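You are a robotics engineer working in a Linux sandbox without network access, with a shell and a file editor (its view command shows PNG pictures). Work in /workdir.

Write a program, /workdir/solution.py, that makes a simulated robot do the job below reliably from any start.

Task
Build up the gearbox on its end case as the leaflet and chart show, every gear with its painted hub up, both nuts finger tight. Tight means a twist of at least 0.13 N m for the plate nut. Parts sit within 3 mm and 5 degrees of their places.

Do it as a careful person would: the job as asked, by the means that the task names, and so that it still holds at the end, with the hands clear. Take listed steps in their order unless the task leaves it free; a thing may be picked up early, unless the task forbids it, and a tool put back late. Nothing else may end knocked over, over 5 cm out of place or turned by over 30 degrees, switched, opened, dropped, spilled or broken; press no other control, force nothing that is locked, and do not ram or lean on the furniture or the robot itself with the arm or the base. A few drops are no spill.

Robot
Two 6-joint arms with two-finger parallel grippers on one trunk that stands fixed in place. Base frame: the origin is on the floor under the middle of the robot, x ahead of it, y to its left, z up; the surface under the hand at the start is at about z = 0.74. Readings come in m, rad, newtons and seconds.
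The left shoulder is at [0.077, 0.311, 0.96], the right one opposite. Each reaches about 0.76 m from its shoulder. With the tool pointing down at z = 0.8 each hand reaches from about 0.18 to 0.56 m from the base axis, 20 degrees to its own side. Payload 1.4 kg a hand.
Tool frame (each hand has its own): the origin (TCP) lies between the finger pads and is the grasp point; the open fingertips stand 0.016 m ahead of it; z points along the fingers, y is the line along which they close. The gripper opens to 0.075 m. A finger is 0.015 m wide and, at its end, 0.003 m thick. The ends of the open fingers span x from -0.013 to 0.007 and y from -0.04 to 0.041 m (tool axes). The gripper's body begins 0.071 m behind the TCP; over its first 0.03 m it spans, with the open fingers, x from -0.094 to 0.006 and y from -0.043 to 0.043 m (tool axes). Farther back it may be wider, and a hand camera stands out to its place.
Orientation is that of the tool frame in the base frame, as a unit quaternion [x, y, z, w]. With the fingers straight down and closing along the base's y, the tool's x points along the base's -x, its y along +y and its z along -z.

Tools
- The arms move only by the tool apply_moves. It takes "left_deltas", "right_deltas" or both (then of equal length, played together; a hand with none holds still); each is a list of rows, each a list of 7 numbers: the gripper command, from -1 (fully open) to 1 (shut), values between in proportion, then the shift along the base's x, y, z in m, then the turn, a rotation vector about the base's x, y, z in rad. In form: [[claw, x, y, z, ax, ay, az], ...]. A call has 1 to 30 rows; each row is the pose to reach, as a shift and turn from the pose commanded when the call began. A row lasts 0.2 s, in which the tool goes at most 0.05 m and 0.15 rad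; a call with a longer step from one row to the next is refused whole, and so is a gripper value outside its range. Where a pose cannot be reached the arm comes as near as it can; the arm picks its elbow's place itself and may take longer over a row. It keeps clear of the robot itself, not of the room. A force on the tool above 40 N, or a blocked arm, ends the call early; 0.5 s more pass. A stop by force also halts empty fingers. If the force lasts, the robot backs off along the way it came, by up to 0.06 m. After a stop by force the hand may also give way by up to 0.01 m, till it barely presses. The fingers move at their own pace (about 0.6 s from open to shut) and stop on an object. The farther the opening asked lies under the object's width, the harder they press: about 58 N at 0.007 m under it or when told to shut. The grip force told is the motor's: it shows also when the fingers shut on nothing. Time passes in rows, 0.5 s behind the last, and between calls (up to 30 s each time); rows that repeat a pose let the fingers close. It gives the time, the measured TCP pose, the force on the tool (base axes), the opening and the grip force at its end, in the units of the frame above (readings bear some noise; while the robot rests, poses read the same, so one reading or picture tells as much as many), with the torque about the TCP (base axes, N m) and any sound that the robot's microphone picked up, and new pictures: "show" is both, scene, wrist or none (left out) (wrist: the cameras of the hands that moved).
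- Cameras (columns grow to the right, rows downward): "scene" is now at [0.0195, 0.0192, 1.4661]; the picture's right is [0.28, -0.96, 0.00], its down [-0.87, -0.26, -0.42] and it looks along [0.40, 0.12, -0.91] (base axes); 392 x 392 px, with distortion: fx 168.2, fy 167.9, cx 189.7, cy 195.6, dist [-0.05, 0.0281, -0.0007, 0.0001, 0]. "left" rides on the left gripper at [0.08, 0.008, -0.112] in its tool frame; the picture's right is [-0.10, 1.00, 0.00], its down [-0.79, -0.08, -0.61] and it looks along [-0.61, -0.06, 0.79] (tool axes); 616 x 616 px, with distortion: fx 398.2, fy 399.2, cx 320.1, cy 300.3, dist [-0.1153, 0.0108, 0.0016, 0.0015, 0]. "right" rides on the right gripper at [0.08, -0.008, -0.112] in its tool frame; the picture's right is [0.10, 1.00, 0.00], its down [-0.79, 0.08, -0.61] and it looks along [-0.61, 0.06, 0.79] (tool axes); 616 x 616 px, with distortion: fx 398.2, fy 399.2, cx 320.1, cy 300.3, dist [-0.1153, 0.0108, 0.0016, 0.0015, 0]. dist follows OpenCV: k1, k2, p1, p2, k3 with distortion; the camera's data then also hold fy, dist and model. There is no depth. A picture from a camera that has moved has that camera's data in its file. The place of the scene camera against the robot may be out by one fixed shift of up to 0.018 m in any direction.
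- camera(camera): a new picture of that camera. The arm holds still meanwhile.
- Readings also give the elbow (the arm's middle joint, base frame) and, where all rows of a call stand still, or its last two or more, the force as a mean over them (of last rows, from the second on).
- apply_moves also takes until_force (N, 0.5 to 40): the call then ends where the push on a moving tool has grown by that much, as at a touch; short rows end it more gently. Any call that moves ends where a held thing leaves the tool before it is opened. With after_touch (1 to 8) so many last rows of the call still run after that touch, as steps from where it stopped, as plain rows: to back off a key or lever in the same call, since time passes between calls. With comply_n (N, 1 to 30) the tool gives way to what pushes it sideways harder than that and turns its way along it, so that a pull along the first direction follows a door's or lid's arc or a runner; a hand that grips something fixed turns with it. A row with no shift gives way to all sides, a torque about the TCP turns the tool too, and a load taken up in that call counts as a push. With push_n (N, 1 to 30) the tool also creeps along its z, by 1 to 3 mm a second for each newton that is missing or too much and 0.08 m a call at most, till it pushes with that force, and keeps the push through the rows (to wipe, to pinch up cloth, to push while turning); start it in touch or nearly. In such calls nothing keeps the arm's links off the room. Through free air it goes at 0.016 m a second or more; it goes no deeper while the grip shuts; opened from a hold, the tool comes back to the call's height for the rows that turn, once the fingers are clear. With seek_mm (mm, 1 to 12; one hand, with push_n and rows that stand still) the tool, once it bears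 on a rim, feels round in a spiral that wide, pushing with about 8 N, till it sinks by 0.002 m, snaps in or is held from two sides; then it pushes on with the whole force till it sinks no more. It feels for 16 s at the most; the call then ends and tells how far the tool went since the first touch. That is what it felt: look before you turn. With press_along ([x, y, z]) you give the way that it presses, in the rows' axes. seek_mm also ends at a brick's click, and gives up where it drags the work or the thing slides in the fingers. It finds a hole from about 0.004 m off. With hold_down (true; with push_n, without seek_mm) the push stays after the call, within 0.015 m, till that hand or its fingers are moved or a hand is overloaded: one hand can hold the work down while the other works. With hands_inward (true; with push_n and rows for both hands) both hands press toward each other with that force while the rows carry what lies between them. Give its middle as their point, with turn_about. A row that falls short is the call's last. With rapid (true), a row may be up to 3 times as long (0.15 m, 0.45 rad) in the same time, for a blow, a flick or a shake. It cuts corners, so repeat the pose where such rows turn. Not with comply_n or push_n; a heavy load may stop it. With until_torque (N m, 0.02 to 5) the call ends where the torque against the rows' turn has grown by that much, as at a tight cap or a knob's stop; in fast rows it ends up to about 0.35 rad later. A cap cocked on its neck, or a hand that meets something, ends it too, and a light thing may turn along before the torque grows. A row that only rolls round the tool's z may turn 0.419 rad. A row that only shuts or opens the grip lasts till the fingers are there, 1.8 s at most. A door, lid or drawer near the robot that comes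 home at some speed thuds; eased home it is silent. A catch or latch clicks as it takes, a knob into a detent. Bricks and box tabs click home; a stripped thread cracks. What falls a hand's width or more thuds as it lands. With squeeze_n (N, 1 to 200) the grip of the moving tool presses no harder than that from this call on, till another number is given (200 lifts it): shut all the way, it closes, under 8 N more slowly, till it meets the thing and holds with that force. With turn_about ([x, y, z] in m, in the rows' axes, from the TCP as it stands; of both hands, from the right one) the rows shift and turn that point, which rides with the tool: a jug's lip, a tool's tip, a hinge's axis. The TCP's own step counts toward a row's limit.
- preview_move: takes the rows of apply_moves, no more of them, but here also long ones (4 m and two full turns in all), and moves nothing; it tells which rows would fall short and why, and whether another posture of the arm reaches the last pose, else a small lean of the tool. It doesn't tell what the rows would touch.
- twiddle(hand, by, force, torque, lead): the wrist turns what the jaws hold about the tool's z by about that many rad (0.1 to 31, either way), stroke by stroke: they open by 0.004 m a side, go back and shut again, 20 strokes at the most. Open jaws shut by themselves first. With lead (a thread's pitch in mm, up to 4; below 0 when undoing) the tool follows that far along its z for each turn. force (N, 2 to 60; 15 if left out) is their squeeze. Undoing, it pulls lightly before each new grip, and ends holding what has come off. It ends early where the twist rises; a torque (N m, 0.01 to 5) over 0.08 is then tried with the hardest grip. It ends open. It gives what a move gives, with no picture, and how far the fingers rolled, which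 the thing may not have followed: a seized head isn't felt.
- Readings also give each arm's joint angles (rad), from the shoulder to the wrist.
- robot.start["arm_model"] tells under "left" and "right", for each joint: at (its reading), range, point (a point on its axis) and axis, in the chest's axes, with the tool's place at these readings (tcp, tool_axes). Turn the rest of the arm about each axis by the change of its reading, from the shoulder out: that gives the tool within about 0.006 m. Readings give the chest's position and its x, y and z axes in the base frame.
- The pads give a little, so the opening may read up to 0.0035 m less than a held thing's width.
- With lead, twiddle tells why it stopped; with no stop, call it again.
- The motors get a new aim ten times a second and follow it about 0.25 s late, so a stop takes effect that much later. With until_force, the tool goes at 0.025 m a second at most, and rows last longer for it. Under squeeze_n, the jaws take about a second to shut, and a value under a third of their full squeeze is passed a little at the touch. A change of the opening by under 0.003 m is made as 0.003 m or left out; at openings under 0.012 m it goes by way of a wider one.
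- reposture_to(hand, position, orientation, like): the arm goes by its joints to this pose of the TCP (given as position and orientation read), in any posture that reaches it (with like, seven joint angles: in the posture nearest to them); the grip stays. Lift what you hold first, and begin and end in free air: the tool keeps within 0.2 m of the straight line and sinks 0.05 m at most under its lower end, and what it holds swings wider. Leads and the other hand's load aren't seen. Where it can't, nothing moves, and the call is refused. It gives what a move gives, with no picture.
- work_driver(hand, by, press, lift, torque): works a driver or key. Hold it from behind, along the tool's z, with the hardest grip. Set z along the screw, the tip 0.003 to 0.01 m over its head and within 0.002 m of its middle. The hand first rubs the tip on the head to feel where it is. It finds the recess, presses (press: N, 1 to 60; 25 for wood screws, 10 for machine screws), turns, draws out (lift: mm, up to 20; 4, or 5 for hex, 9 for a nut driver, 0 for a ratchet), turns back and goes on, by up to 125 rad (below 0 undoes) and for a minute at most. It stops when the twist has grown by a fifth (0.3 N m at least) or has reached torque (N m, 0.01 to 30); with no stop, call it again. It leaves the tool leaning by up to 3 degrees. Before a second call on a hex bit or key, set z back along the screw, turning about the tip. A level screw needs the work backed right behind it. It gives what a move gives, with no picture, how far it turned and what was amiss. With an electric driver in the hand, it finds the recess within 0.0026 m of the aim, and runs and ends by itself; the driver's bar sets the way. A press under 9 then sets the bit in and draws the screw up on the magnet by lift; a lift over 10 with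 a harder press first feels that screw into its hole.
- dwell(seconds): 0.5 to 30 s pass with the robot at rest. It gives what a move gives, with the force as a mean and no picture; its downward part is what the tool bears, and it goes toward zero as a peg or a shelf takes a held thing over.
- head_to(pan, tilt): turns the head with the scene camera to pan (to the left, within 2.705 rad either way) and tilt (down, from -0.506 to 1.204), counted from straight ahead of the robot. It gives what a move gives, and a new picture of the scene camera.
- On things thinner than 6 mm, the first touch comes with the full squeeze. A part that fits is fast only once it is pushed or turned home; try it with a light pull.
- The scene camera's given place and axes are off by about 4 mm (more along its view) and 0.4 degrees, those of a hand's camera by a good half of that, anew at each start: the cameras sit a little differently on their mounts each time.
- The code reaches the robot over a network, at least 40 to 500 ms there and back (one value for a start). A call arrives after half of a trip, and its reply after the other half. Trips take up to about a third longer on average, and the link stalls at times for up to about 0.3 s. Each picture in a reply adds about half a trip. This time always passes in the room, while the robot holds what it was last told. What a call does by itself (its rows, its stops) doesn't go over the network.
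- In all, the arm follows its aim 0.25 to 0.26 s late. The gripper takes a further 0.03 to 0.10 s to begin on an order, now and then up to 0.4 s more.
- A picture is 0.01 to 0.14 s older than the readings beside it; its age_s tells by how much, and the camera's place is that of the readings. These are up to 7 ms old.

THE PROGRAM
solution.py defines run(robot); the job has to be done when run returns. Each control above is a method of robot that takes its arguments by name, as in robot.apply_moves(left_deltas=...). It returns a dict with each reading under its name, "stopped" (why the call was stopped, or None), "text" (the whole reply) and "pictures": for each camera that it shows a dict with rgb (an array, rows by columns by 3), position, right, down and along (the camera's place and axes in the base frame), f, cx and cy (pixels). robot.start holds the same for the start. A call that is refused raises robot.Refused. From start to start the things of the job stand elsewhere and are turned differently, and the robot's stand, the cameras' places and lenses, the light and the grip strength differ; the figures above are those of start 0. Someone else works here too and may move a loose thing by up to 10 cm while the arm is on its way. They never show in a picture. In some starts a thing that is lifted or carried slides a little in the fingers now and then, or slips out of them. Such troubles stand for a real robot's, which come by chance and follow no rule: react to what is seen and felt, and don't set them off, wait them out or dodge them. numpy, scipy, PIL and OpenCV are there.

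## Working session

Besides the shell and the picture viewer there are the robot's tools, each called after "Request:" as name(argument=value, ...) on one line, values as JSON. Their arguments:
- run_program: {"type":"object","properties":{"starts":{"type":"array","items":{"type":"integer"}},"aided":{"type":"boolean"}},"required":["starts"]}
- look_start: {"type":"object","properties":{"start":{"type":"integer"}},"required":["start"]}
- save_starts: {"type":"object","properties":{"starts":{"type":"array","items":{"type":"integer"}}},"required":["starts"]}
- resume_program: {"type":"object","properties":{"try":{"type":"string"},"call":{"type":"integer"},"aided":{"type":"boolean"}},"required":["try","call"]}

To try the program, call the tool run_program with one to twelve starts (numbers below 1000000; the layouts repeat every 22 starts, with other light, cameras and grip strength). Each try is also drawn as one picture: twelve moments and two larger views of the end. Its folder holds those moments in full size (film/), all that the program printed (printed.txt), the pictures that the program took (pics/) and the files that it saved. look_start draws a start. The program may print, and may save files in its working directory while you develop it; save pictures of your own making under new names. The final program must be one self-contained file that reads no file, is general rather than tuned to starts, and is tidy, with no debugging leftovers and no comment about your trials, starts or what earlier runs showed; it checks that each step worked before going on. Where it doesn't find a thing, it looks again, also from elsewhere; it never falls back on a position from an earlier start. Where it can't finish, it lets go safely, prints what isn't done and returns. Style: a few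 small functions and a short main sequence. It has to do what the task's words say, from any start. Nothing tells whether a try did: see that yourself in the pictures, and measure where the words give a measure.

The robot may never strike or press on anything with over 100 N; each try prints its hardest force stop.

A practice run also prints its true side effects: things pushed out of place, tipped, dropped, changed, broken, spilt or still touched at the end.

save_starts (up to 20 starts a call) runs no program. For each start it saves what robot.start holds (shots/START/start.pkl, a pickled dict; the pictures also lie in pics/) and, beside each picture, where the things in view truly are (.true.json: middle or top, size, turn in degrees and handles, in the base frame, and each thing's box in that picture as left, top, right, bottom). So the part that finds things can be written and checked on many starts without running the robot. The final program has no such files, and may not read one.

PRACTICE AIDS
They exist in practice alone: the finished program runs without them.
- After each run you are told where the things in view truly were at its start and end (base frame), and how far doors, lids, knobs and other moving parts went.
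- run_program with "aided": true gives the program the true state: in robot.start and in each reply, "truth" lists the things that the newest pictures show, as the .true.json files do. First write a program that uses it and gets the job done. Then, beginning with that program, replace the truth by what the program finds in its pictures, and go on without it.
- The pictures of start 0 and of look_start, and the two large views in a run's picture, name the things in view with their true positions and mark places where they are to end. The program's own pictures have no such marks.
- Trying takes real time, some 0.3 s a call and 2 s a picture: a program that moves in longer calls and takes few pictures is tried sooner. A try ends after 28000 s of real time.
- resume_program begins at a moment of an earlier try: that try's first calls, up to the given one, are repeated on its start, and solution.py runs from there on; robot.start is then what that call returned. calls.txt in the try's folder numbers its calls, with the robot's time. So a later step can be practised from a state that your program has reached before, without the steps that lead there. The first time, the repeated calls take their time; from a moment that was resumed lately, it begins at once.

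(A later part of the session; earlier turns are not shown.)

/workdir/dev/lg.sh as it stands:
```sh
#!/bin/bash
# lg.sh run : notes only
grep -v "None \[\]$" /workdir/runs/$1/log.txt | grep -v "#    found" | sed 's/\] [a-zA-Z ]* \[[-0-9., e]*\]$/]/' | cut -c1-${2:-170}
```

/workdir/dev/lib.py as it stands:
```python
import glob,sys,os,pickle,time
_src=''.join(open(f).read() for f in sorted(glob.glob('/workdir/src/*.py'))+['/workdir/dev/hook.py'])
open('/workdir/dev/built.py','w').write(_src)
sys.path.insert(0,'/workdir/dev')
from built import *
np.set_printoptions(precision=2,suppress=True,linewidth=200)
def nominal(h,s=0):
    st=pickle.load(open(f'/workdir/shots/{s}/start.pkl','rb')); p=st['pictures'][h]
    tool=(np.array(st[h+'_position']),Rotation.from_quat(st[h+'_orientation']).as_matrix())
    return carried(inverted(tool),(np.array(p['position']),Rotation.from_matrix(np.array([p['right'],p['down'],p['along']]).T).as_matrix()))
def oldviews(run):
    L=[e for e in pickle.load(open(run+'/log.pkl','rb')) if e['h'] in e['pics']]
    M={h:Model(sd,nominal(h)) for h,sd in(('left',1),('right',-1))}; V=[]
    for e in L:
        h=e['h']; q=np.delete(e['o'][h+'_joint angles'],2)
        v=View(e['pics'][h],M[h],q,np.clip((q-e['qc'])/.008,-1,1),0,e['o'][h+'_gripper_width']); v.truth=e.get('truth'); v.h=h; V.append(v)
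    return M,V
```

Request:
run_program(starts=[3,7,13,14,15,16,18,9])

```text
start 3: the program ran to its end; ended at 830 s after 341 calls; force stops 0; side effects: gb bearing1 is still touched; picture: runs/032_start3/film.png
truly, at the start (base frame, m): eighteen tooth gear middle [0.677, 0.279, 0.75], turned -100.0 degrees; forty tooth gear middle [0.609, 0.517, 0.75], turned 58.0 degrees; twenty-three tooth gear middle [0.499, 0.561, 0.75], turned -61.0 degrees; spacer sleeve middle [0.496, -0.074, 0.745], turned 110.0 degrees; synchro hub middle [0.531, -0.258, 0.745], turned -105.0 degrees; twenty-three tooth gear middle [0.434, 0.281, 0.75], turned -118.0 degrees; thirty-five tooth gear middle [0.401, 0.377, 0.75], turned 33.0 degrees; spacer sleeve middle [0.356, -0.102, 0.745], turned 82.0 degrees; spacer sleeve middle [0.358, 0.043, 0.745], turned 150.0 degrees; twenty-seven tooth gear middle [0.384, 0.479, 0.75], turned 57.0 degrees; thirty-one tooth gear middle [0.558, 0.402, 0.75], turned 116.0 degrees; spacer sleeve middle [0.355, -0.383, 0.745], turned 8.0 degrees; synchro hub middle [0.529, -0.37, 0.745], turned -134.0 degrees; thirty-one tooth gear middle [0.692, 0.157, 0.75], turned -165.0 degrees; twenty-seven tooth gear middle [0.569, 0.303, 0.75], turned 174.0 degrees; sealed bearing middle [0.381, -0.226, 0.746], turned -178.0 degrees
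truly, at the end (base frame, m): eighteen tooth gear middle [0.5, 0.139, 0.78], turned -111.0 degrees; forty tooth gear middle [0.5, 0.081, 0.78], turned 30.0 degrees; twenty-three tooth gear middle [0.5, 0.139, 0.81], turned -98.0 degrees; synchro hub middle [0.5, 0.081, 0.855], turned -70.0 degrees; twenty-three tooth gear middle [0.465, 0.159, 0.78], turned -120.0 degrees; thirty-five tooth gear middle [0.5, 0.081, 0.81], turned 23.0 degrees; twenty-seven tooth gear middle [0.5, 0.081, 0.87], turned 1.0 degrees; thirty-one tooth gear middle [0.5, 0.081, 0.84], turned 100.0 degrees; synchro hub middle [0.5, 0.081, 0.795], turned -106.0 degrees; thirty-one tooth gear middle [0.5, 0.139, 0.87], turned -170.0 degrees; twenty-seven tooth gear middle [0.5, 0.139, 0.84], turned 146.0 degrees; sealed bearing middle [0.5, 0.081, 0.886], turned -146.0 degrees; sealed bearing middle [0.499, 0.13, 0.912], turned 154.0 degrees; bearing plate middle [0.624, -0.087, 0.745], turned 53.0 degrees; plate nut middle [0.608, -0.245, 0.747], turned 114.0 degrees; plate nut middle [0.437, -0.137, 0.747], turned -56.0 degrees
Trying again: the brass hub cannot be brought to its place in this hold
Trying again: the brass hub cannot be brought to its place in this hold
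Trying again: the sleeve did not go on
Trying again: the bearing cannot be brought to its place in this hold
Trying again: there is no place for the bearing
Trying again: there is no place for the bearing
Trying again: there is no place for the bearing
Trying again: there is no place for the bearing
Trying again: there is no place for the bearing
Trying again: there is no place for the bearing
Trying again: there is no place for the bearing
Trying again: there is no place for the bearing
Trying again: there is no place for the bearing
Trying again: there is no place for the bearing
Trying again: there is no place for the bearing
Trying again: there is no place for the bearing
Trying again: there is no place for the bearing
STUCK the bearing cannot be brought to its place
built 16 t 830.3

start 7: the program ran to its end; ended at 2196 s after 730 calls; force stops 0; side effects: none; picture: runs/032_start7/film.png
truly, at the start (base frame, m): eighteen tooth gear middle [0.625, 0.402, 0.75], turned 149.0 degrees; forty tooth gear middle [0.633, 0.612, 0.75], turned 158.0 degrees; twenty-three tooth gear middle [0.512, 0.587, 0.75], turned -38.0 degrees; spacer sleeve middle [0.378, 0.188, 0.745], turned -80.0 degrees; twenty-three tooth gear middle [0.447, 0.35, 0.75], turned -11.0 degrees; thirty-five tooth gear middle [0.417, 0.458, 0.75], turned 11.0 degrees; spacer sleeve middle [0.373, 0.053, 0.745], turned 117.0 degrees; spacer sleeve middle [0.354, -0.218, 0.745], turned -139.0 degrees; twenty-seven tooth gear middle [0.366, 0.575, 0.75], turned 92.0 degrees; thirty-one tooth gear middle [0.544, 0.448, 0.75], turned 100.0 degrees; spacer sleeve middle [0.396, -0.125, 0.745], turned -115.0 degrees; synchro hub middle [0.711, 0.093, 0.745], turned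 132.0 degrees; thirty-one tooth gear middle [0.653, 0.292, 0.75], turned 120.0 degrees; twenty-seven tooth gear middle [0.543, 0.341, 0.75], turned 164.0 degrees; sealed bearing middle [0.33, -0.144, 0.746], turned 98.0 degrees; sealed bearing middle [0.422, -0.027, 0.746], turned -133.0 degrees
truly, at the end (base frame, m): forty tooth gear middle [0.5, 0.13, 0.78], turned 124.0 degrees; twenty-three tooth gear middle [0.5, 0.189, 0.81], turned -78.0 degrees; synchro hub middle [0.5, 0.131, 0.795], turned -65.0 degrees; twenty-three tooth gear middle [0.464, 0.209, 0.78], turned -20.0 degrees; thirty-five tooth gear middle [0.5, 0.131, 0.81], turned -12.0 degrees; twenty-seven tooth gear middle [0.5, 0.189, 0.84], turned 14.0 degrees; thirty-one tooth gear middle [0.5, 0.131, 0.84], turned 79.0 degrees; synchro hub middle [0.5, 0.131, 0.855], turned 123.0 degrees; thirty-one tooth gear middle [0.5, 0.189, 0.87], turned 107.0 degrees; twenty-seven tooth gear middle [0.5, 0.131, 0.87], turned 138.0 degrees; sealed bearing middle [0.5, 0.189, 0.886], turned 121.0 degrees; sealed bearing middle [0.5, 0.131, 0.886], turned -113.0 degrees; bearing plate middle [0.5, 0.16, 0.888], turned -90.0 degrees; plate nut middle [0.5, 0.252, 0.899], turned 136.0 degrees; plate nut middle [0.5, 0.068, 0.899], turned 97.0 degrees
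ed in row 8 (right hand): the torque grew by the amount asked; the commanded pose is now the measured one']
  ! 661 stopped in row 8 (right hand): the torque grew by the amount asked; the commanded pose is now the measured one ['stopped in row 8 (right hand): the torque grew by the amount asked; the commanded pose is now the measured one']
  ! 668 stopped in row 8 (right hand): the torque grew by the amount asked; the commanded pose is now the measured one ['stopped in row 8 (right hand): the torque grew by the amount asked; the commanded pose is now the measured one']
  ! 675 stopped in row 8 (right hand): the torque grew by the amount asked; the commanded pose is now the measured one ['stopped in row 8 (right hand): the torque grew by the amount asked; the commanded pose is now the measured one']
  ! 682 stopped in row 8 (right hand): the torque grew by the amount asked; the commanded pose is now the measured one ['stopped in row 8 (right hand): the torque grew by the amount asked; the commanded pose is now the measured one']
  ! 689 stopped in row 8 (right hand): the torque grew by the amount asked; the commanded pose is now the measured one ['stopped in row 8 (right hand): the torque grew by the amount asked; the commanded pose is now the measured one']
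  ! 696 stopped in row 8 (right hand): the torque grew by the amount asked; the commanded pose is now the measured one ['stopped in row 8 (right hand): the torque grew by the amount asked; the commanded pose is now the measured one']
  ! 703 stopped in row 8 (right hand): the torque grew by the amount asked; the commanded pose is now the measured one ['stopped in row 8 (right hand): the torque grew by the amount asked; the commanded pose is now the measured one']
  ! 710 stopped in row 8 (right hand): the torque grew by the amount asked; the commanded pose is now the measured one ['stopped in row 8 (right hand): the torque grew by the amount asked; the commanded pose is now the measured one']
  ! 717 stopped in row 8 (right hand): the torque grew by the amount asked; the commanded pose is now the measured one ['stopped in row 8 (right hand): the torque grew by the amount asked; the commanded pose is now the measured one']
  ! 724 stopped in row 9 (right hand): the torque grew by the amount asked; the commanded pose is now the measured one ['stopped in row 9 (right hand): the torque grew by the amount asked; the commanded pose is now the measured one']
STUCK the nut does not come tight
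built 19 t 2195.7

start 13: the program ran to its end; ended at 112 s after 39 calls; force stops 0; side effects: gb gear01 is still touched; picture: runs/032_start13/film.png
truly, at the start (base frame, m): eighteen tooth gear middle [0.597, 0.535, 0.75], turned -107.0 degrees; forty tooth gear middle [0.666, 0.66, 0.75], turned -90.0 degrees; twenty-three tooth gear middle [0.466, 0.604, 0.75], turned 62.0 degrees; spacer sleeve middle [0.388, -0.125, 0.745], turned 126.0 degrees; synchro hub middle [0.628, 0.141, 0.745], turned -100.0 degrees; twenty-three tooth gear middle [0.351, 0.324, 0.75], turned 3.0 degrees; thirty-five tooth gear middle [0.386, 0.498, 0.75], turned -79.0 degrees; spacer sleeve middle [0.386, -0.181, 0.745], turned -59.0 degrees; spacer sleeve middle [0.553, -0.184, 0.745], turned 146.0 degrees; twenty-seven tooth gear middle [0.364, 0.615, 0.75], turned 64.0 degrees; thirty-one tooth gear middle [0.509, 0.511, 0.75], turned 85.0 degrees; spacer sleeve middle [0.587, -0.241, 0.745], turned -65.0 degrees; synchro hub middle [0.509, -0.084, 0.745], turned -81.0 degrees; thirty-one tooth gear middle [0.637, 0.287, 0.75], turned -107.0 degrees; twenty-seven tooth gear middle [0.541, 0.424, 0.75], turned 168.0 degrees; sealed bearing middle [0.446, -0.208, 0.746], turned 175.0 degrees
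truly, at the end (base frame, m): eighteen tooth gear middle [0.597, 0.535, 0.75], turned -107.0 degrees; forty tooth gear middle [0.667, 0.659, 0.75], turned -90.0 degrees; twenty-three tooth gear middle [0.464, 0.26, 0.78], turned 28.0 degrees; spacer sleeve middle [0.388, -0.125, 0.745], turned 126.0 degrees; synchro hub middle [0.628, 0.141, 0.745], turned -100.0 degrees; twenty-three tooth gear middle [0.351, 0.324, 0.75], turned 3.0 degrees; thirty-five tooth gear middle [0.386, 0.498, 0.75], turned -79.0 degrees; spacer sleeve middle [0.386, -0.181, 0.745], turned -59.0 degrees; spacer sleeve middle [0.553, -0.184, 0.745], turned 146.0 degrees; thirty-one tooth gear middle [0.509, 0.511, 0.75], turned 85.0 degrees; spacer sleeve middle [0.587, -0.241, 0.745], turned -65.0 degrees; synchro hub middle [0.509, -0.084, 0.745], turned -81.0 degrees; thirty-one tooth gear middle [0.637, 0.287, 0.75], turned -107.0 degrees; twenty-seven tooth gear middle [0.541, 0.424, 0.75], turned 168.0 degrees; sealed bearing middle [0.446, -0.208, 0.746], turned 175.0 degrees; sealed bearing middle [0.359, 0.08, 0.746], turned -30.0 degrees
Trying again: the left arm has no free way
Trying again: the left arm has no free way
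Trying again: the left arm has no free way
Trying again: the left arm has no free way
Trying again: the left arm has no free way
Trying again: the left arm has no free way
Trying again: the left arm has no free way
Trying again: the left arm has no free way
Trying again: the left arm has no free way
Trying again: the left arm has no free way
Trying again: the left arm has no free way
Trying again: the left arm has no free way
Trying again: the left arm has no free way
STUCK the red gear cannot be brought to its place
built 1 t 112.0

start 14: the program ran to its end; ended at 1640 s after 618 calls; force stops 0; side effects: none; picture: runs/032_start14/film.png
truly, at the start (base frame, m): eighteen tooth gear middle [0.714, 0.285, 0.75], turned 37.0 degrees; forty tooth gear middle [0.642, 0.503, 0.75], turned -93.0 degrees; twenty-three tooth gear middle [0.513, 0.491, 0.75], turned -81.0 degrees; spacer sleeve middle [0.357, 0.096, 0.745], turned 117.0 degrees; synchro hub middle [0.641, -0.197, 0.745], turned -115.0 degrees; twenty-three tooth gear middle [0.382, 0.28, 0.75], turned 19.0 degrees; thirty-five tooth gear middle [0.392, 0.398, 0.75], turned -64.0 degrees; spacer sleeve middle [0.434, -0.136, 0.745], turned 130.0 degrees; spacer sleeve middle [0.617, -0.018, 0.745], turned -125.0 degrees; twenty-seven tooth gear middle [0.441, 0.498, 0.75], turned 88.0 degrees; thirty-one tooth gear middle [0.493, 0.397, 0.75], turned 95.0 degrees; spacer sleeve middle [0.345, -0.107, 0.745], turned 76.0 degrees; synchro hub middle [0.353, 0.002, 0.745], turned 42.0 degrees; thirty-one tooth gear middle [0.664, 0.141, 0.75], turned 150.0 degrees; twenty-seven tooth gear middle [0.55, 0.308, 0.75], turned 138.0 degrees; sealed bearing middle [0.528, -0.44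, 0.746], turned 159.0 degrees
truly, at the end (base frame, m): eighteen tooth gear middle [0.5, 0.139, 0.78], turned 38.0 degrees; forty tooth gear middle [0.5, 0.081, 0.78], turned -101.0 degrees; twenty-three tooth gear middle [0.465, 0.16, 0.78], turned -128.0 degrees; synchro hub middle [0.5, 0.081, 0.855], turned -78.0 degrees; twenty-three tooth gear middle [0.5, 0.139, 0.81], turned 10.0 degrees; thirty-five tooth gear middle [0.5, 0.081, 0.81], turned -77.0 degrees; spacer sleeve middle [0.5, 0.139, 0.825], turned 169.0 degrees; spacer sleeve middle [0.5, 0.139, 0.855], turned -86.0 degrees; twenty-seven tooth gear middle [0.5, 0.139, 0.84], turned 33.0 degrees; thirty-one tooth gear middle [0.5, 0.081, 0.84], turned 70.0 degrees; spacer sleeve middle [0.5, 0.139, 0.795], turned 126.0 degrees; synchro hub middle [0.5, 0.081, 0.795], turned 12.0 degrees; thirty-one tooth gear middle [0.603, 0.107, 0.754], turned 163.0 degrees; twenty-seven tooth gear middle [0.5, 0.081, 0.87], turned 112.0 degrees; sealed bearing middle [0.528, -0.44, 0.746], turned 159.0 degrees; sealed bearing middle [0.452, -0.254, 0.746], turned 130.0 degrees
Trying again: the yellow gear is not where it was
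Trying again: the yellow gear is not where it was
Trying again: the white gear was not gripped well
  ! 283 stopped in row 9 (left hand): the held thing left the tool; the commanded pose is now the measured one ['heard: thud', 'stopped in row 9 (left hand): the held thing left the tool; the commanded pose is now the measured one']
Trying again: the blue gear slipped out
Trying again: the blue gear is not where it was
STUCK the blue gear cannot be brought to its place
built 14 t 1640.0

start 15: the program ran to its end; ended at 580 s after 215 calls; force stops 1, the hardest at 40 N; side effects: none; picture: runs/032_start15/film.png
truly, at the start (base frame, m): eighteen tooth gear middle [0.548, 0.486, 0.75], turned 29.0 degrees; forty tooth gear middle [0.526, 0.64, 0.75], turned 20.0 degrees; twenty-three tooth gear middle [0.4, 0.579, 0.75], turned -46.0 degrees; spacer sleeve middle [0.239, 0.19, 0.745], turned 25.0 degrees; synchro hub middle [0.418, -0.247, 0.745], turned 81.0 degrees; twenty-three tooth gear middle [0.271, 0.315, 0.75], turned 145.0 degrees; thirty-five tooth gear middle [0.305, 0.519, 0.75], turned 150.0 degrees; spacer sleeve middle [0.618, -0.051, 0.745], turned -52.0 degrees; spacer sleeve middle [0.355, -0.177, 0.745], turned -161.0 degrees; twenty-seven tooth gear middle [0.288, 0.657, 0.75], turned -101.0 degrees; thirty-one tooth gear middle [0.421, 0.489, 0.75], turned 106.0 degrees; synchro hub middle [0.559, 0.158, 0.745], turned -73.0 degrees; thirty-one tooth gear middle [0.52, 0.262, 0.75], turned -131.0 degrees; twenty-seven tooth gear middle [0.468, 0.383, 0.75], turned -106.0 degrees; sealed bearing middle [0.291, -0.253, 0.746], turned -45.0 degrees; sealed bearing middle [0.54, 0.079, 0.746], turned 121.0 degrees
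truly, at the end (base frame, m): eighteen tooth gear middle [0.4, 0.239, 0.78], turned 5.0 degrees; forty tooth gear middle [0.4, 0.181, 0.78], turned -12.0 degrees; twenty-three tooth gear middle [0.364, 0.259, 0.78], turned -123.0 degrees; spacer sleeve middle [0.239, 0.19, 0.745], turned 25.0 degrees; synchro hub middle [0.418, -0.247, 0.745], turned 81.0 degrees; twenty-three tooth gear middle [0.208, 0.332, 0.75], turned 118.0 degrees; thirty-five tooth gear middle [0.4, 0.181, 0.81], turned 96.0 degrees; spacer sleeve middle [0.618, -0.051, 0.745], turned -52.0 degrees; spacer sleeve middle [0.355, -0.177, 0.745], turned -161.0 degrees; twenty-seven tooth gear middle [0.288, 0.657, 0.75], turned -101.0 degrees; thirty-one tooth gear middle [0.421, 0.489, 0.75], turned 106.0 degrees; spacer sleeve middle [0.4, 0.239, 0.795], turned -87.0 degrees; synchro hub middle [0.4, 0.181, 0.795], turned -115.0 degrees; thirty-one tooth gear middle [0.52, 0.262, 0.75], turned -131.0 degrees; twenty-seven tooth gear middle [0.468, 0.383, 0.75], turned -106.0 degrees; sealed bearing middle [0.291, -0.253, 0.746], turned -45.0 degrees
 N (the readings are from after the stop); the commanded pose is now the measured one ['stops so far: 1, the hardest at 40 N', 'stopped in row 1 (left hand): the force on the tool passed its limit at 40 N (the readings are from after the stop); the commanded pose is now the measured one']
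  ! 187 None ['stops so far: 1, the hardest at 40 N']
Trying again: the yellow gear was not gripped well
  ! 188 None ['stops so far: 1, the hardest at 40 N']
  ! 189 None ['stops so far: 1, the hardest at 40 N']
  ! 190 None ['stops so far: 1, the hardest at 40 N']
  ! 191 None ['stops so far: 1, the hardest at 40 N']
  ! 192 None ['stops so far: 1, the hardest at 40 N']
  ! 193 None ['stops so far: 1, the hardest at 40 N']
  ! 194 None ['stops so far: 1, the hardest at 40 N']
  ! 195 None ['stops so far: 1, the hardest at 40 N']
  ! 196 None ['stops so far: 1, the hardest at 40 N']
  ! 197 None ['stops so far: 1, the hardest at 40 N']
  ! 198 None ['stops so far: 1, the hardest at 40 N']
  ! 199 None ['stops so far: 1, the hardest at 40 N']
  ! 200 None ['stops so far: 1, the hardest at 40 N']
  ! 201 None ['stops so far: 1, the hardest at 40 N']
  ! 202 None ['stops so far: 1, the hardest at 40 N']
  ! 203 None ['stops so far: 1, the hardest at 40 N']
  ! 204 None ['stops so far: 1, the hardest at 40 N']
  ! 205 None ['stops so far: 1, the hardest at 40 N']
  ! 206 None ['stops so far: 1, the hardest at 40 N']
  ! 207 None ['stops so far: 1, the hardest at 40 N']
  ! 208 None ['stops so far: 1, the hardest at 40 N']
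  ! 209 None ['stops so far: 1, the hardest at 40 N']
  ! 210 None ['stops so far: 1, the hardest at 40 N']
  ! 211 None ['stops so far: 1, the hardest at 40 N']
  ! 212 None ['stops so far: 1, the hardest at 40 N']
  ! 213 None ['stops so far: 1, the hardest at 40 N']
Trying again: the yellow gear was not gripped well
  ! 214 None ['stops so far: 1, the hardest at 40 N']
  ! 215 None ['stops so far: 1, the hardest at 40 N']
Trying again: the left arm has no free way
Trying again: the left arm has no free way
Trying again: the left arm has no free way
Trying again: the left arm has no free way
Trying again: the left arm has no free way
Trying again: the left arm has no free way
Trying again: the left arm has no free way
Trying again: the left arm has no free way
Trying again: the left arm has no free way
Trying again: the left arm has no free way
Trying again: the left arm has no free way
STUCK the yellow gear cannot be brought to its place
built 6 t 579.4

start 16: the program ran to its end; ended at 1731 s after 621 calls; force stops 0; side effects: none; picture: runs/032_start16/film.png
truly, at the start (base frame, m): eighteen tooth gear middle [0.59, 0.435, 0.75], turned -164.0 degrees; forty tooth gear middle [0.54, 0.696, 0.75], turned 106.0 degrees; twenty-three tooth gear middle [0.415, 0.53, 0.75], turned -46.0 degrees; spacer sleeve middle [0.389, -0.283, 0.745], turned -34.0 degrees; synchro hub middle [0.616, 0.088, 0.745], turned 7.0 degrees; twenty-three tooth gear middle [0.376, 0.407, 0.75], turned -2.0 degrees; thirty-five tooth gear middle [0.319, 0.485, 0.75], turned -6.0 degrees; spacer sleeve middle [0.226, -0.045, 0.745], turned 67.0 degrees; spacer sleeve middle [0.382, -0.092, 0.745], turned -175.0 degrees; twenty-seven tooth gear middle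 [0.33, 0.616, 0.75], turned 98.0 degrees; thirty-one tooth gear middle [0.499, 0.503, 0.75], turned 106.0 degrees; spacer sleeve middle [0.553, -0.031, 0.745], turned 101.0 degrees; synchro hub middle [0.435, -0.189, 0.745], turned 67.0 degrees; thirty-one tooth gear middle [0.54, 0.308, 0.75], turned -57.0 degrees; twenty-seven tooth gear middle [0.466, 0.411, 0.75], turned 175.0 degrees; sealed bearing middle [0.255, -0.242, 0.746], turned 40.0 degrees
truly, at the end (base frame, m): forty tooth gear middle [0.4, 0.181, 0.78], turned 68.0 degrees; twenty-three tooth gear middle [0.365, 0.26, 0.78], turned -110.0 degrees; twenty-three tooth gear middle [0.4, 0.239, 0.81], turned -22.0 degrees; thirty-five tooth gear middle [0.4, 0.181, 0.81], turned -48.0 degrees; twenty-seven tooth gear middle [0.4, 0.181, 0.87], turned 32.0 degrees; thirty-one tooth gear middle [0.4, 0.181, 0.84], turned 75.0 degrees; synchro hub middle [0.4, 0.181, 0.855], turned 67.0 degrees; thirty-one tooth gear middle [0.4, 0.239, 0.87], turned -46.0 degrees; twenty-seven tooth gear middle [0.4, 0.239, 0.84], turned 126.0 degrees; sealed bearing middle [0.4, 0.239, 0.886], turned 22.0 degrees; sealed bearing middle [0.4, 0.181, 0.886], turned -65.0 degrees; bearing plate middle [0.4, 0.21, 0.888], turned 90.0 degrees; plate nut middle [0.4, 0.118, 0.899], turned 49.0 degrees; plate nut middle [0.4, 0.302, 0.899], turned -36.0 degrees
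 out of reach, approached as far as the arm can: row 1 (row 1: the arm can't take that pose from this posture; short by 0.0 m and 0.07 rad)"]
  ! 558 stopped in row 8 (right hand): the torque grew by the amount asked; the commanded pose is now the measured one ['stopped in row 8 (right hand): the torque grew by the amount asked; the commanded pose is now the measured one']
  ! 565 stopped in row 3 (right hand): the torque grew by the amount asked; the commanded pose is now the measured one ['stopped in row 3 (right hand): the torque grew by the amount asked; the commanded pose is now the measured one']
  ! 572 stopped in row 3 (right hand): the torque grew by the amount asked; the commanded pose is now the measured one ['stopped in row 3 (right hand): the torque grew by the amount asked; the commanded pose is now the measured one']
  ! 579 stopped in row 3 (right hand): the torque grew by the amount asked; the commanded pose is now the measured one ['stopped in row 3 (right hand): the torque grew by the amount asked; the commanded pose is now the measured one']
  ! 586 stopped in row 3 (right hand): the torque grew by the amount asked; the commanded pose is now the measured one ['stopped in row 3 (right hand): the torque grew by the amount asked; the commanded pose is now the measured one']
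  ! 593 stopped in row 4 (right hand): the torque grew by the amount asked; the commanded pose is now the measured one ['stopped in row 4 (right hand): the torque grew by the amount asked; the commanded pose is now the measured one']
  ! 600 stopped in row 8 (right hand): the torque grew by the amount asked; the commanded pose is now the measured one ['stopped in row 8 (right hand): the torque grew by the amount asked; the commanded pose is now the measured one']
  ! 607 stopped in row 3 (right hand): the torque grew by the amount asked; the commanded pose is now the measured one ['stopped in row 3 (right hand): the torque grew by the amount asked; the commanded pose is now the measured one']
  ! 614 stopped in row 3 (right hand): the torque grew by the amount asked; the commanded pose is now the measured one ['stopped in row 3 (right hand): the torque grew by the amount asked; the commanded pose is now the measured one']
  ! 616 stopped in row 3 (right hand): the torque grew by the amount asked; the commanded pose is now the measured one ['stopped in row 3 (right hand): the torque grew by the amount asked; the commanded pose is now the measured one']
built 20 t 1730.9

start 18: the program ran to its end; ended at 1342 s after 509 calls; force stops 0; side effects: none; picture: runs/032_start18/film.png
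truly, at the start (base frame, m): eighteen tooth gear middle [0.59, 0.433, 0.75], turned -26.0 degrees; forty tooth gear middle [0.605, 0.581, 0.75], turned -48.0 degrees; twenty-three tooth gear middle [0.478, 0.558, 0.75], turned 110.0 degrees; spacer sleeve middle [0.348, -0.048, 0.745], turned 43.0 degrees; synchro hub middle [0.404, -0.197, 0.745], turned 14.0 degrees; twenty-three tooth gear middle [0.392, 0.339, 0.75], turned -150.0 degrees; thirty-five tooth gear middle [0.391, 0.439, 0.75], turned -153.0 degrees; spacer sleeve middle [0.687, 0.058, 0.745], turned 80.0 degrees; spacer sleeve middle [0.543, -0.166, 0.745], turned -167.0 degrees; twenty-seven tooth gear middle [0.376, 0.582, 0.75], turned 81.0 degrees; thirty-one tooth gear middle [0.493, 0.469, 0.75], turned 86.0 degrees; spacer sleeve middle [0.358, -0.128, 0.745], turned -76.0 degrees; synchro hub middle [0.311, 0.085, 0.745], turned 55.0 degrees; thirty-one tooth gear middle [0.687, 0.204, 0.75], turned 74.0 degrees; twenty-seven tooth gear middle [0.501, 0.384, 0.75], turned 164.0 degrees; sealed bearing middle [0.654, -0.057, 0.746], turned -9.0 degrees
truly, at the end (base frame, m): forty tooth gear middle [0.5, 0.131, 0.78], turned -77.0 degrees; twenty-three tooth gear middle [0.464, 0.209, 0.78], turned 75.0 degrees; synchro hub middle [0.5, 0.131, 0.855], turned 18.0 degrees; twenty-three tooth gear middle [0.5, 0.189, 0.81], turned -167.0 degrees; thirty-five tooth gear middle [0.5, 0.131, 0.81], turned -168.0 degrees; twenty-seven tooth gear middle [0.5, 0.189, 0.84], turned 1.0 degrees; thirty-one tooth gear middle [0.5, 0.131, 0.84], turned 58.0 degrees; synchro hub middle [0.5, 0.131, 0.795], turned 30.0 degrees; thirty-one tooth gear middle [0.5, 0.189, 0.87], turned 76.0 degrees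; twenty-seven tooth gear middle [0.5, 0.131, 0.87], turned 132.0 degrees; sealed bearing middle [0.5, 0.131, 0.886], turned 34.0 degrees; sealed bearing middle [0.5, 0.189, 0.886], turned 127.0 degrees; bearing plate middle [0.499, 0.159, 0.888], turned 90.0 degrees; plate nut middle [0.384, -0.361, 0.747], turned -41.0 degrees; plate nut middle [0.5, 0.252, 0.899], turned 23.0 degrees
Trying again: the bearing cannot be brought to its place in this hold
Trying again: the bearing is not where it was
Trying again: the bearing cannot be brought to its place in this hold
  ! 496 stopped in row 18 (left hand): the torque grew by the amount asked; the commanded pose is now the measured one ['stopped in row 18 (left hand): the torque grew by the amount asked; the commanded pose is now the measured one']
  ! 498 stopped in row 6 (left hand): the torque grew by the amount asked; the commanded pose is now the measured one ['stopped in row 6 (left hand): the torque grew by the amount asked; the commanded pose is now the measured one']
Trying again: the nut is not where it was
Trying again: the right arm has no free way
Trying again: the right arm has no free way
Trying again: the right arm has no free way
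Trying again: the right arm has no free way
Trying again: the right arm has no free way
Trying again: the right arm has no free way
Trying again: the right arm has no free way
Trying again: the right arm has no free way
Trying again: the right arm has no free way
Trying again: the right arm has no free way
Trying again: the right arm has no free way
Trying again: the right arm has no free way
Trying again: the right arm has no free way
STUCK the nut cannot be brought to its place
built 19 t 1341.9

start 9: the program ran to its end; ended at 1884 s after 677 calls; force stops 0; side effects: none; picture: runs/032_start9/film.png
truly, at the start (base frame, m): eighteen tooth gear middle [0.688, 0.424, 0.75], turned -87.0 degrees; forty tooth gear middle [0.62, 0.515, 0.75], turned 107.0 degrees; twenty-three tooth gear middle [0.488, 0.517, 0.75], turned 113.0 degrees; spacer sleeve middle [0.502, -0.068, 0.745], turned -82.0 degrees; synchro hub middle [0.651, -0.283, 0.745], turned 39.0 degrees; twenty-three tooth gear middle [0.378, 0.297, 0.75], turned 25.0 degrees; thirty-five tooth gear middle [0.415, 0.394, 0.75], turned 166.0 degrees; spacer sleeve middle [0.569, -0.231, 0.745], turned -140.0 degrees; spacer sleeve middle [0.347, -0.185, 0.745], turned -106.0 degrees; twenty-seven tooth gear middle [0.412, 0.55, 0.75], turned 89.0 degrees; thirty-one tooth gear middle [0.635, 0.342, 0.75], turned 73.0 degrees; spacer sleeve middle [0.4, -0.423, 0.745], turned 67.0 degrees; synchro hub middle [0.463, -0.307, 0.745], turned 111.0 degrees; thirty-one tooth gear middle [0.647, 0.18, 0.75], turned -163.0 degrees; twenty-seven tooth gear middle [0.54, 0.341, 0.75], turned 172.0 degrees; sealed bearing middle [0.367, 0.082, 0.746], turned 42.0 degrees
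truly, at the end (base frame, m): eighteen tooth gear middle [0.5, 0.139, 0.78], turned -113.0 degrees; forty tooth gear middle [0.5, 0.081, 0.78], turned 88.0 degrees; twenty-three tooth gear middle [0.465, 0.159, 0.78], turned 74.0 degrees; synchro hub middle [0.5, 0.081, 0.795], turned 58.0 degrees; twenty-three tooth gear middle [0.5, 0.139, 0.81], turned 10.0 degrees; thirty-five tooth gear middle [0.5, 0.081, 0.81], turned 153.0 degrees; twenty-seven tooth gear middle [0.5, 0.081, 0.87], turned 27.0 degrees; thirty-one tooth gear middle [0.5, 0.081, 0.84], turned 64.0 degrees; synchro hub middle [0.5, 0.081, 0.855], turned 174.0 degrees; thirty-one tooth gear middle [0.5, 0.139, 0.87], turned -157.0 degrees; twenty-seven tooth gear middle [0.5, 0.139, 0.84], turned 124.0 degrees; sealed bearing middle [0.5, 0.081, 0.886], turned 83.0 degrees; sealed bearing middle [0.5, 0.139, 0.886], turned 86.0 degrees; bearing plate middle [0.335, 0.097, 0.745], turned -76.0 degrees; plate nut middle [0.5, 0.018, 0.899], turned 31.0 degrees; plate nut middle [0.5, 0.202, 0.899], turned -151.0 degrees
Trying again: the yellow gear is not where it was
Trying again: the yellow gear is not where it was
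Trying again: the brass hub cannot be brought to its place in this hold
Trying again: the sleeve cannot be brought to its place in this hold
Trying again: the brass hub is not where it was
Trying again: the brass hub cannot be brought to its place in this hold
Trying again: the sleeve cannot be brought to its place in this hold
Trying again: the bearing cannot be brought to its place in this hold
Trying again: the plate is not where it was
  ! 540 stopped in row 16 (left hand): the torque grew by the amount asked; the commanded pose is now the measured one ['stopped in row 16 (left hand): the torque grew by the amount asked; the commanded pose is now the measured one']
  ! 542 stopped in row 14 (left hand): the torque grew by the amount asked; the commanded pose is now the measured one ['stopped in row 14 (left hand): the torque grew by the amount asked; the commanded pose is now the measured one']
  ! 670 stopped in row 6 (right hand): the torque grew by the amount asked; the commanded pose is now the measured one ['stopped in row 6 (right hand): the torque grew by the amount asked; the commanded pose is now the measured one']
  ! 672 stopped in row 21 (right hand): the torque grew by the amount asked; the commanded pose is now the measured one ['stopped in row 21 (right hand): the torque grew by the amount asked; the commanded pose is now the measured one']
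built 20 t 1883.6
```

```bash
cd /workdir; dev/lg.sh 032_start9 | grep -n "" | sed -n '/> plate/,/> nut/p' | cut -c1-150 | head -60; ls runs/032_start9 | tail -45 | tr '\n' ' '
```

```text
347:#   > plate right False cost 1.3 [ 47.5 162. ] [635.1 -63.9]
348:#    loc 0 [ 0.  0.  0.  0. -0.  0.]
349:#    see 0.10 [ 0.   0.9  0.2  0.  -0.  12.9]
350:# Trying again: the plate is not where it was
351:#    loc 403 [ 0.9 -0.8  0.2 -1.1 -2.6 -2. ]
352:#    loc 325 [-0.7 -0.4 -0.1  0.1  2.8 -0.6]
353:#   > plate right True cost 3.1 [ 44. -18.] [631.7 -76.1]
354:#    loc 0 [-0.   0.  -0.  -0.   0.   0.1]
355:#    see 0.63 [  5.1  10.5   1.4   0.   -0.  -22.7]
356:#    poise [ 0.2  0.1 10.9] [ 0.7 -0.5  7.8  0.2 -3.5  1. ]
357:#    landed [ 0.5  1.3  2.4  5.7 -0.8  0.5]
358:#    down [ 0.5  1.3  2.4  5.7 -0.8  0.5] width 13.7 [-3.2, -2.2, 1.8]
359:#   room 14.38370263638002
360:#    held 0.94 [  7.8   1.4   9.6 -10.2 329.3   0.6]
361:#    held 0.85 [ -0.    0.3   0.2 -13.6   0.7   9. ]
362:#    case 0.85 [-3.7 -0.  -0.5 -4.8  0.4  2.5]
363:#    poise [-0.3  0.4  8.6] [-0.8 -0.7  7.2 -1.1 -1.8 -0.9]
364:#    on [ -1.   -0.1 -11.  -11.3  17.3   0.8] [-3.3, -4.6, -2.5]
365:#    low [ 1.9  0.6  1.7 -4.6 -3.5  1.6] [1.5, 2.7, 1.9]
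366:#    seat 0.12 [ 0.4 -0.8 -0.   0.   0.  -0. ]
367:#   > nut right False cost 0.0 [ 25.  -18.5] [ 484.6 -442.1]
k338_see.pkl k344_over.pkl k348_over.pkl k353_after.pkl k354_state.pkl k355_see.pkl k361_over.pkl k366_after.pkl k367_state.pkl k368_see.pkl k375_over.pkl k379_after.pkl k380_state.pkl k384_see.pkl k390_over.pkl k399_see.pkl k405_over.pkl k409_after.pkl k410_state.pkl k414_see.pkl k416_look.pkl k417_see.pkl k423_over.pkl k425_over.pkl k430_after.pkl k431_state.pkl k432_see.pkl k445_see.pkl k451_over.pkl k461_over.pkl k544_state.pkl k550_see.pkl k556_over.pkl k558_over.pkl k565_over.pkl k571_over.pkl k577_over.pkl k583_over.pkl k589_over.pkl k674_state.pkl log.txt map.pkl pics printed.txt solution.py 
```

```bash
cd /workdir && dev/lg.sh 032_start3 | tail -48 | head -36 | cut -c1-150; echo ======; dev/lg.sh 032_start13 | tail -45 | head -14 | cut -c1-150; cat dev/ov.py
```

```text
#    poise [ 0.2 -0.9 11.2] [ 1.5  2.1  0.   3.5 -0.2 -0.2]
#    landed [-0.5 -2.1  0.6 -5.4 -0.9 -2.3]
#    down [-0.  -1.8  0.8 -3.8 -1.2 -0.9] width 28.9 [-4.7, 1.4, 2.7]
#    held 0.90 [ 0.6  0.1  0.4  0.3 -6.2 -0.2]
#    case 0.75 [-1.9  1.  -0.9  1.1 -1.3  0.2]
#    poise [0.1 0.5 8.7] [ 1.7  2.6 -0.6  5.8  0.1 -0.2]
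#    on [ 0.1  0.1 -7.8  0.6 16.5  1.6] [-3.1, 2.0, -2.4]
#    low [ 0.2 -0.4  0.4 -0.3 -0.4  1. ] [0.5, -0.2, 0.1]
#    seat 0.98 [ 0.8 -1.1  0.5  0.   0.   0. ]
#   > bearing left True cost 0.5 [ 35.  -57.7] [ 386.4 -215.3]
#    loc 93 [-1.3 -0.8 -0.4 -0.1  0.1 -3.2]
#    see 0.90 [ 0.5 -0.  -0.1  0.  -0.  -0.2]
#    poise [-0.  -0.5 10.9] [ 1.6  2.1 -0.4  5.6 -0.  -0.5]
#    landed [-0.7 -0.1 -0.9  3.1  5.3 -0.9]
#    down [ 0.2 -0.8 -0.6  3.1  3.3  0.3] width 40.6 [-0.8, 1.8, 1.5]
#    held 0.82 [ 0.3  0.1  0.9 -0.7  3.   0.5]
#    case 0.81 [-1.3  0.8 -0.5  1.1 -0.1 -0.2]
#    poise [-0.2 -0.4  9.7] [ 1.2  2.8  0.6  3.8 -0.9 -0.4]
#    on [-0.1 -0.6 -9.1  9.7 19.6  1.6] [-2.4, 1.1, -0.9]
#    low [ 0.1 -0.2 -2.7  5.7  4.2  2.3] [4.9, -1.8, -0.6]
#    seat 0.85 [ 1.   1.   0.9 -0.  -0.  -0. ]
#   > bearing right True cost 1.0 [44.  1.] [ 679.4 -289.7]
#    loc 42 [-0.3 -0.2  0.1  0.   0.3 -0.6]
#    see 0.81 [ 1.1  0.  -0.1 -0.  -0.  -0. ]
#    poise [ 1.1  0.1 13.1] [ 2.8  3.1 -3.4  0.9 -1.3  3. ]
#    landed [ 0.4  0.2 -1.   5.5  1.8  0.6]
#    down [ 1.3 -0.2 -0.7  3.4 -0.2 -0. ] width 40.2 [-5.8, 0.6, 1.6]
#    held 0.67 [ -8.   -0.1   3.5  21.5 203.3 -25.3]
#    held 0.68 [ 0.1  0.2 -0.1  1.5  1.  -2.1]
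#    case 0.56 [-0.4 -0.5 -0.2  1.8 -0.1 -0.3]
#    poise [0.3 0.4 9.6] [ 3.8  0.9  0.8 -2.1 -3.1  2.9]
#    on [0.2 2.7 1.5 8.2 1.7 2.8] [-4.0, -2.9, 1.5]
#    held 0.74 [ -5.7  -0.2   0.5   8.5 351.2 -19. ]
# Trying again: the bearing cannot be brought to its place in this hold
# Trying again: there is no place for the bearing
# Trying again: there is no place for the bearing
======
#   room -0.5527042815001576
# Trying again: the left arm has no free way
#    stand [450. 400. 740.] 14.381394591090702
#   room -0.5527042815001576
# Trying again: the left arm has no free way
#    stand [450. 400. 740.] 14.381394591090702
#   room -0.5527042815001576
# Trying again: the left arm has no free way
#    stand [450. 400. 740.] 14.381394591090702
#   room -0.5527042815001576
# Trying again: the left arm has no free way
#    stand [450. 400. 740.] 14.381394591090702
#   room -0.5527042815001576
# Trying again: the left arm has no free way
import sys; sys.path.insert(0,'/workdir/dev')
from lib import *
def crop(view,centre,sets,half=70,sc=4,label='',gamma=.7):
    c=np.clip(view.project(centre[None])[0].astype(int),half,616-half); x0,y0=c-half
    im=cv2.resize(view.rgb[y0:y0+2*half,x0:x0+2*half],None,fx=sc,fy=sc,interpolation=cv2.INTER_CUBIC)
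    im=np.ascontiguousarray((255*(im[...,::-1]/255.)**gamma).astype(np.uint8))
    for pts,col in sets:
        for p in view.project(pts): cv2.circle(im,tuple(np.rint((p-(x0,y0)+.5)*sc-.5).astype(int).tolist()),1,col,-1)
    im=np.ascontiguousarray(im[::-1,::-1]); cv2.putText(im,label,(3,14),0,.5,(0,0,255),1); return im
def sheet(ims,cols,out='/workdir/pics/m.png'):
    ims=list(ims)
    while len(ims)%cols: ims.append(ims[0]*0)
    cv2.imwrite(out,np.vstack([np.hstack(ims[i:i+cols]) for i in range(0,len(ims),cols)]))
def outl(view,kind,pose): return placed(pose,part_outline(kind,placed(inverted(pose),view.pose[0]))[:,:3])
def caseo(view,case): return placed(case,case_outline(placed(inverted(case),view.pose[0]))[:,:3])
def show(f,**k):
    o=undump(f); v=o[0]; lab=f.split('/')[-2][4:]+f.split('/')[-1][:-4]
    if '_see' in f or '_grip' in f: return crop(v,o[1].pose[0]+UP*.01,[(outl(v,o[1].kind,o[1].pose),(255,0,255))],label=lab,**k)
    if '_over' in f:
        P=carried(v.tool(),o[1].pose); return crop(v,P[0],[(outl(v,o[1].kind,P),(255,0,255)),(caseo(v,o[2]),(0,255,0))],label=lab,**k)
    if '_after' in f: return crop(v,o[1][-1].pose[0]+UP*.01,[(outl(v,o[1][-1].kind,o[1][-1].pose),(255,0,255)),(caseo(v,o[2]),(0,255,0))],label=lab,**k)
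if __name__=='__main__':
    cols,half,sc=map(int,sys.argv[1:4])
    sheet([show(f,half=half,sc=sc) for f in sys.argv[4:]],cols)
```

```bash
cd /workdir && R=runs/032_start9; python dev/ov.py 3 280 1 $R/k414_see.pkl $R/k417_see.pkl $R/k423_over.pkl $R/k425_over.pkl $R/k430_after.pkl $R/k451_over.pkl
```

```text
(no output)
```

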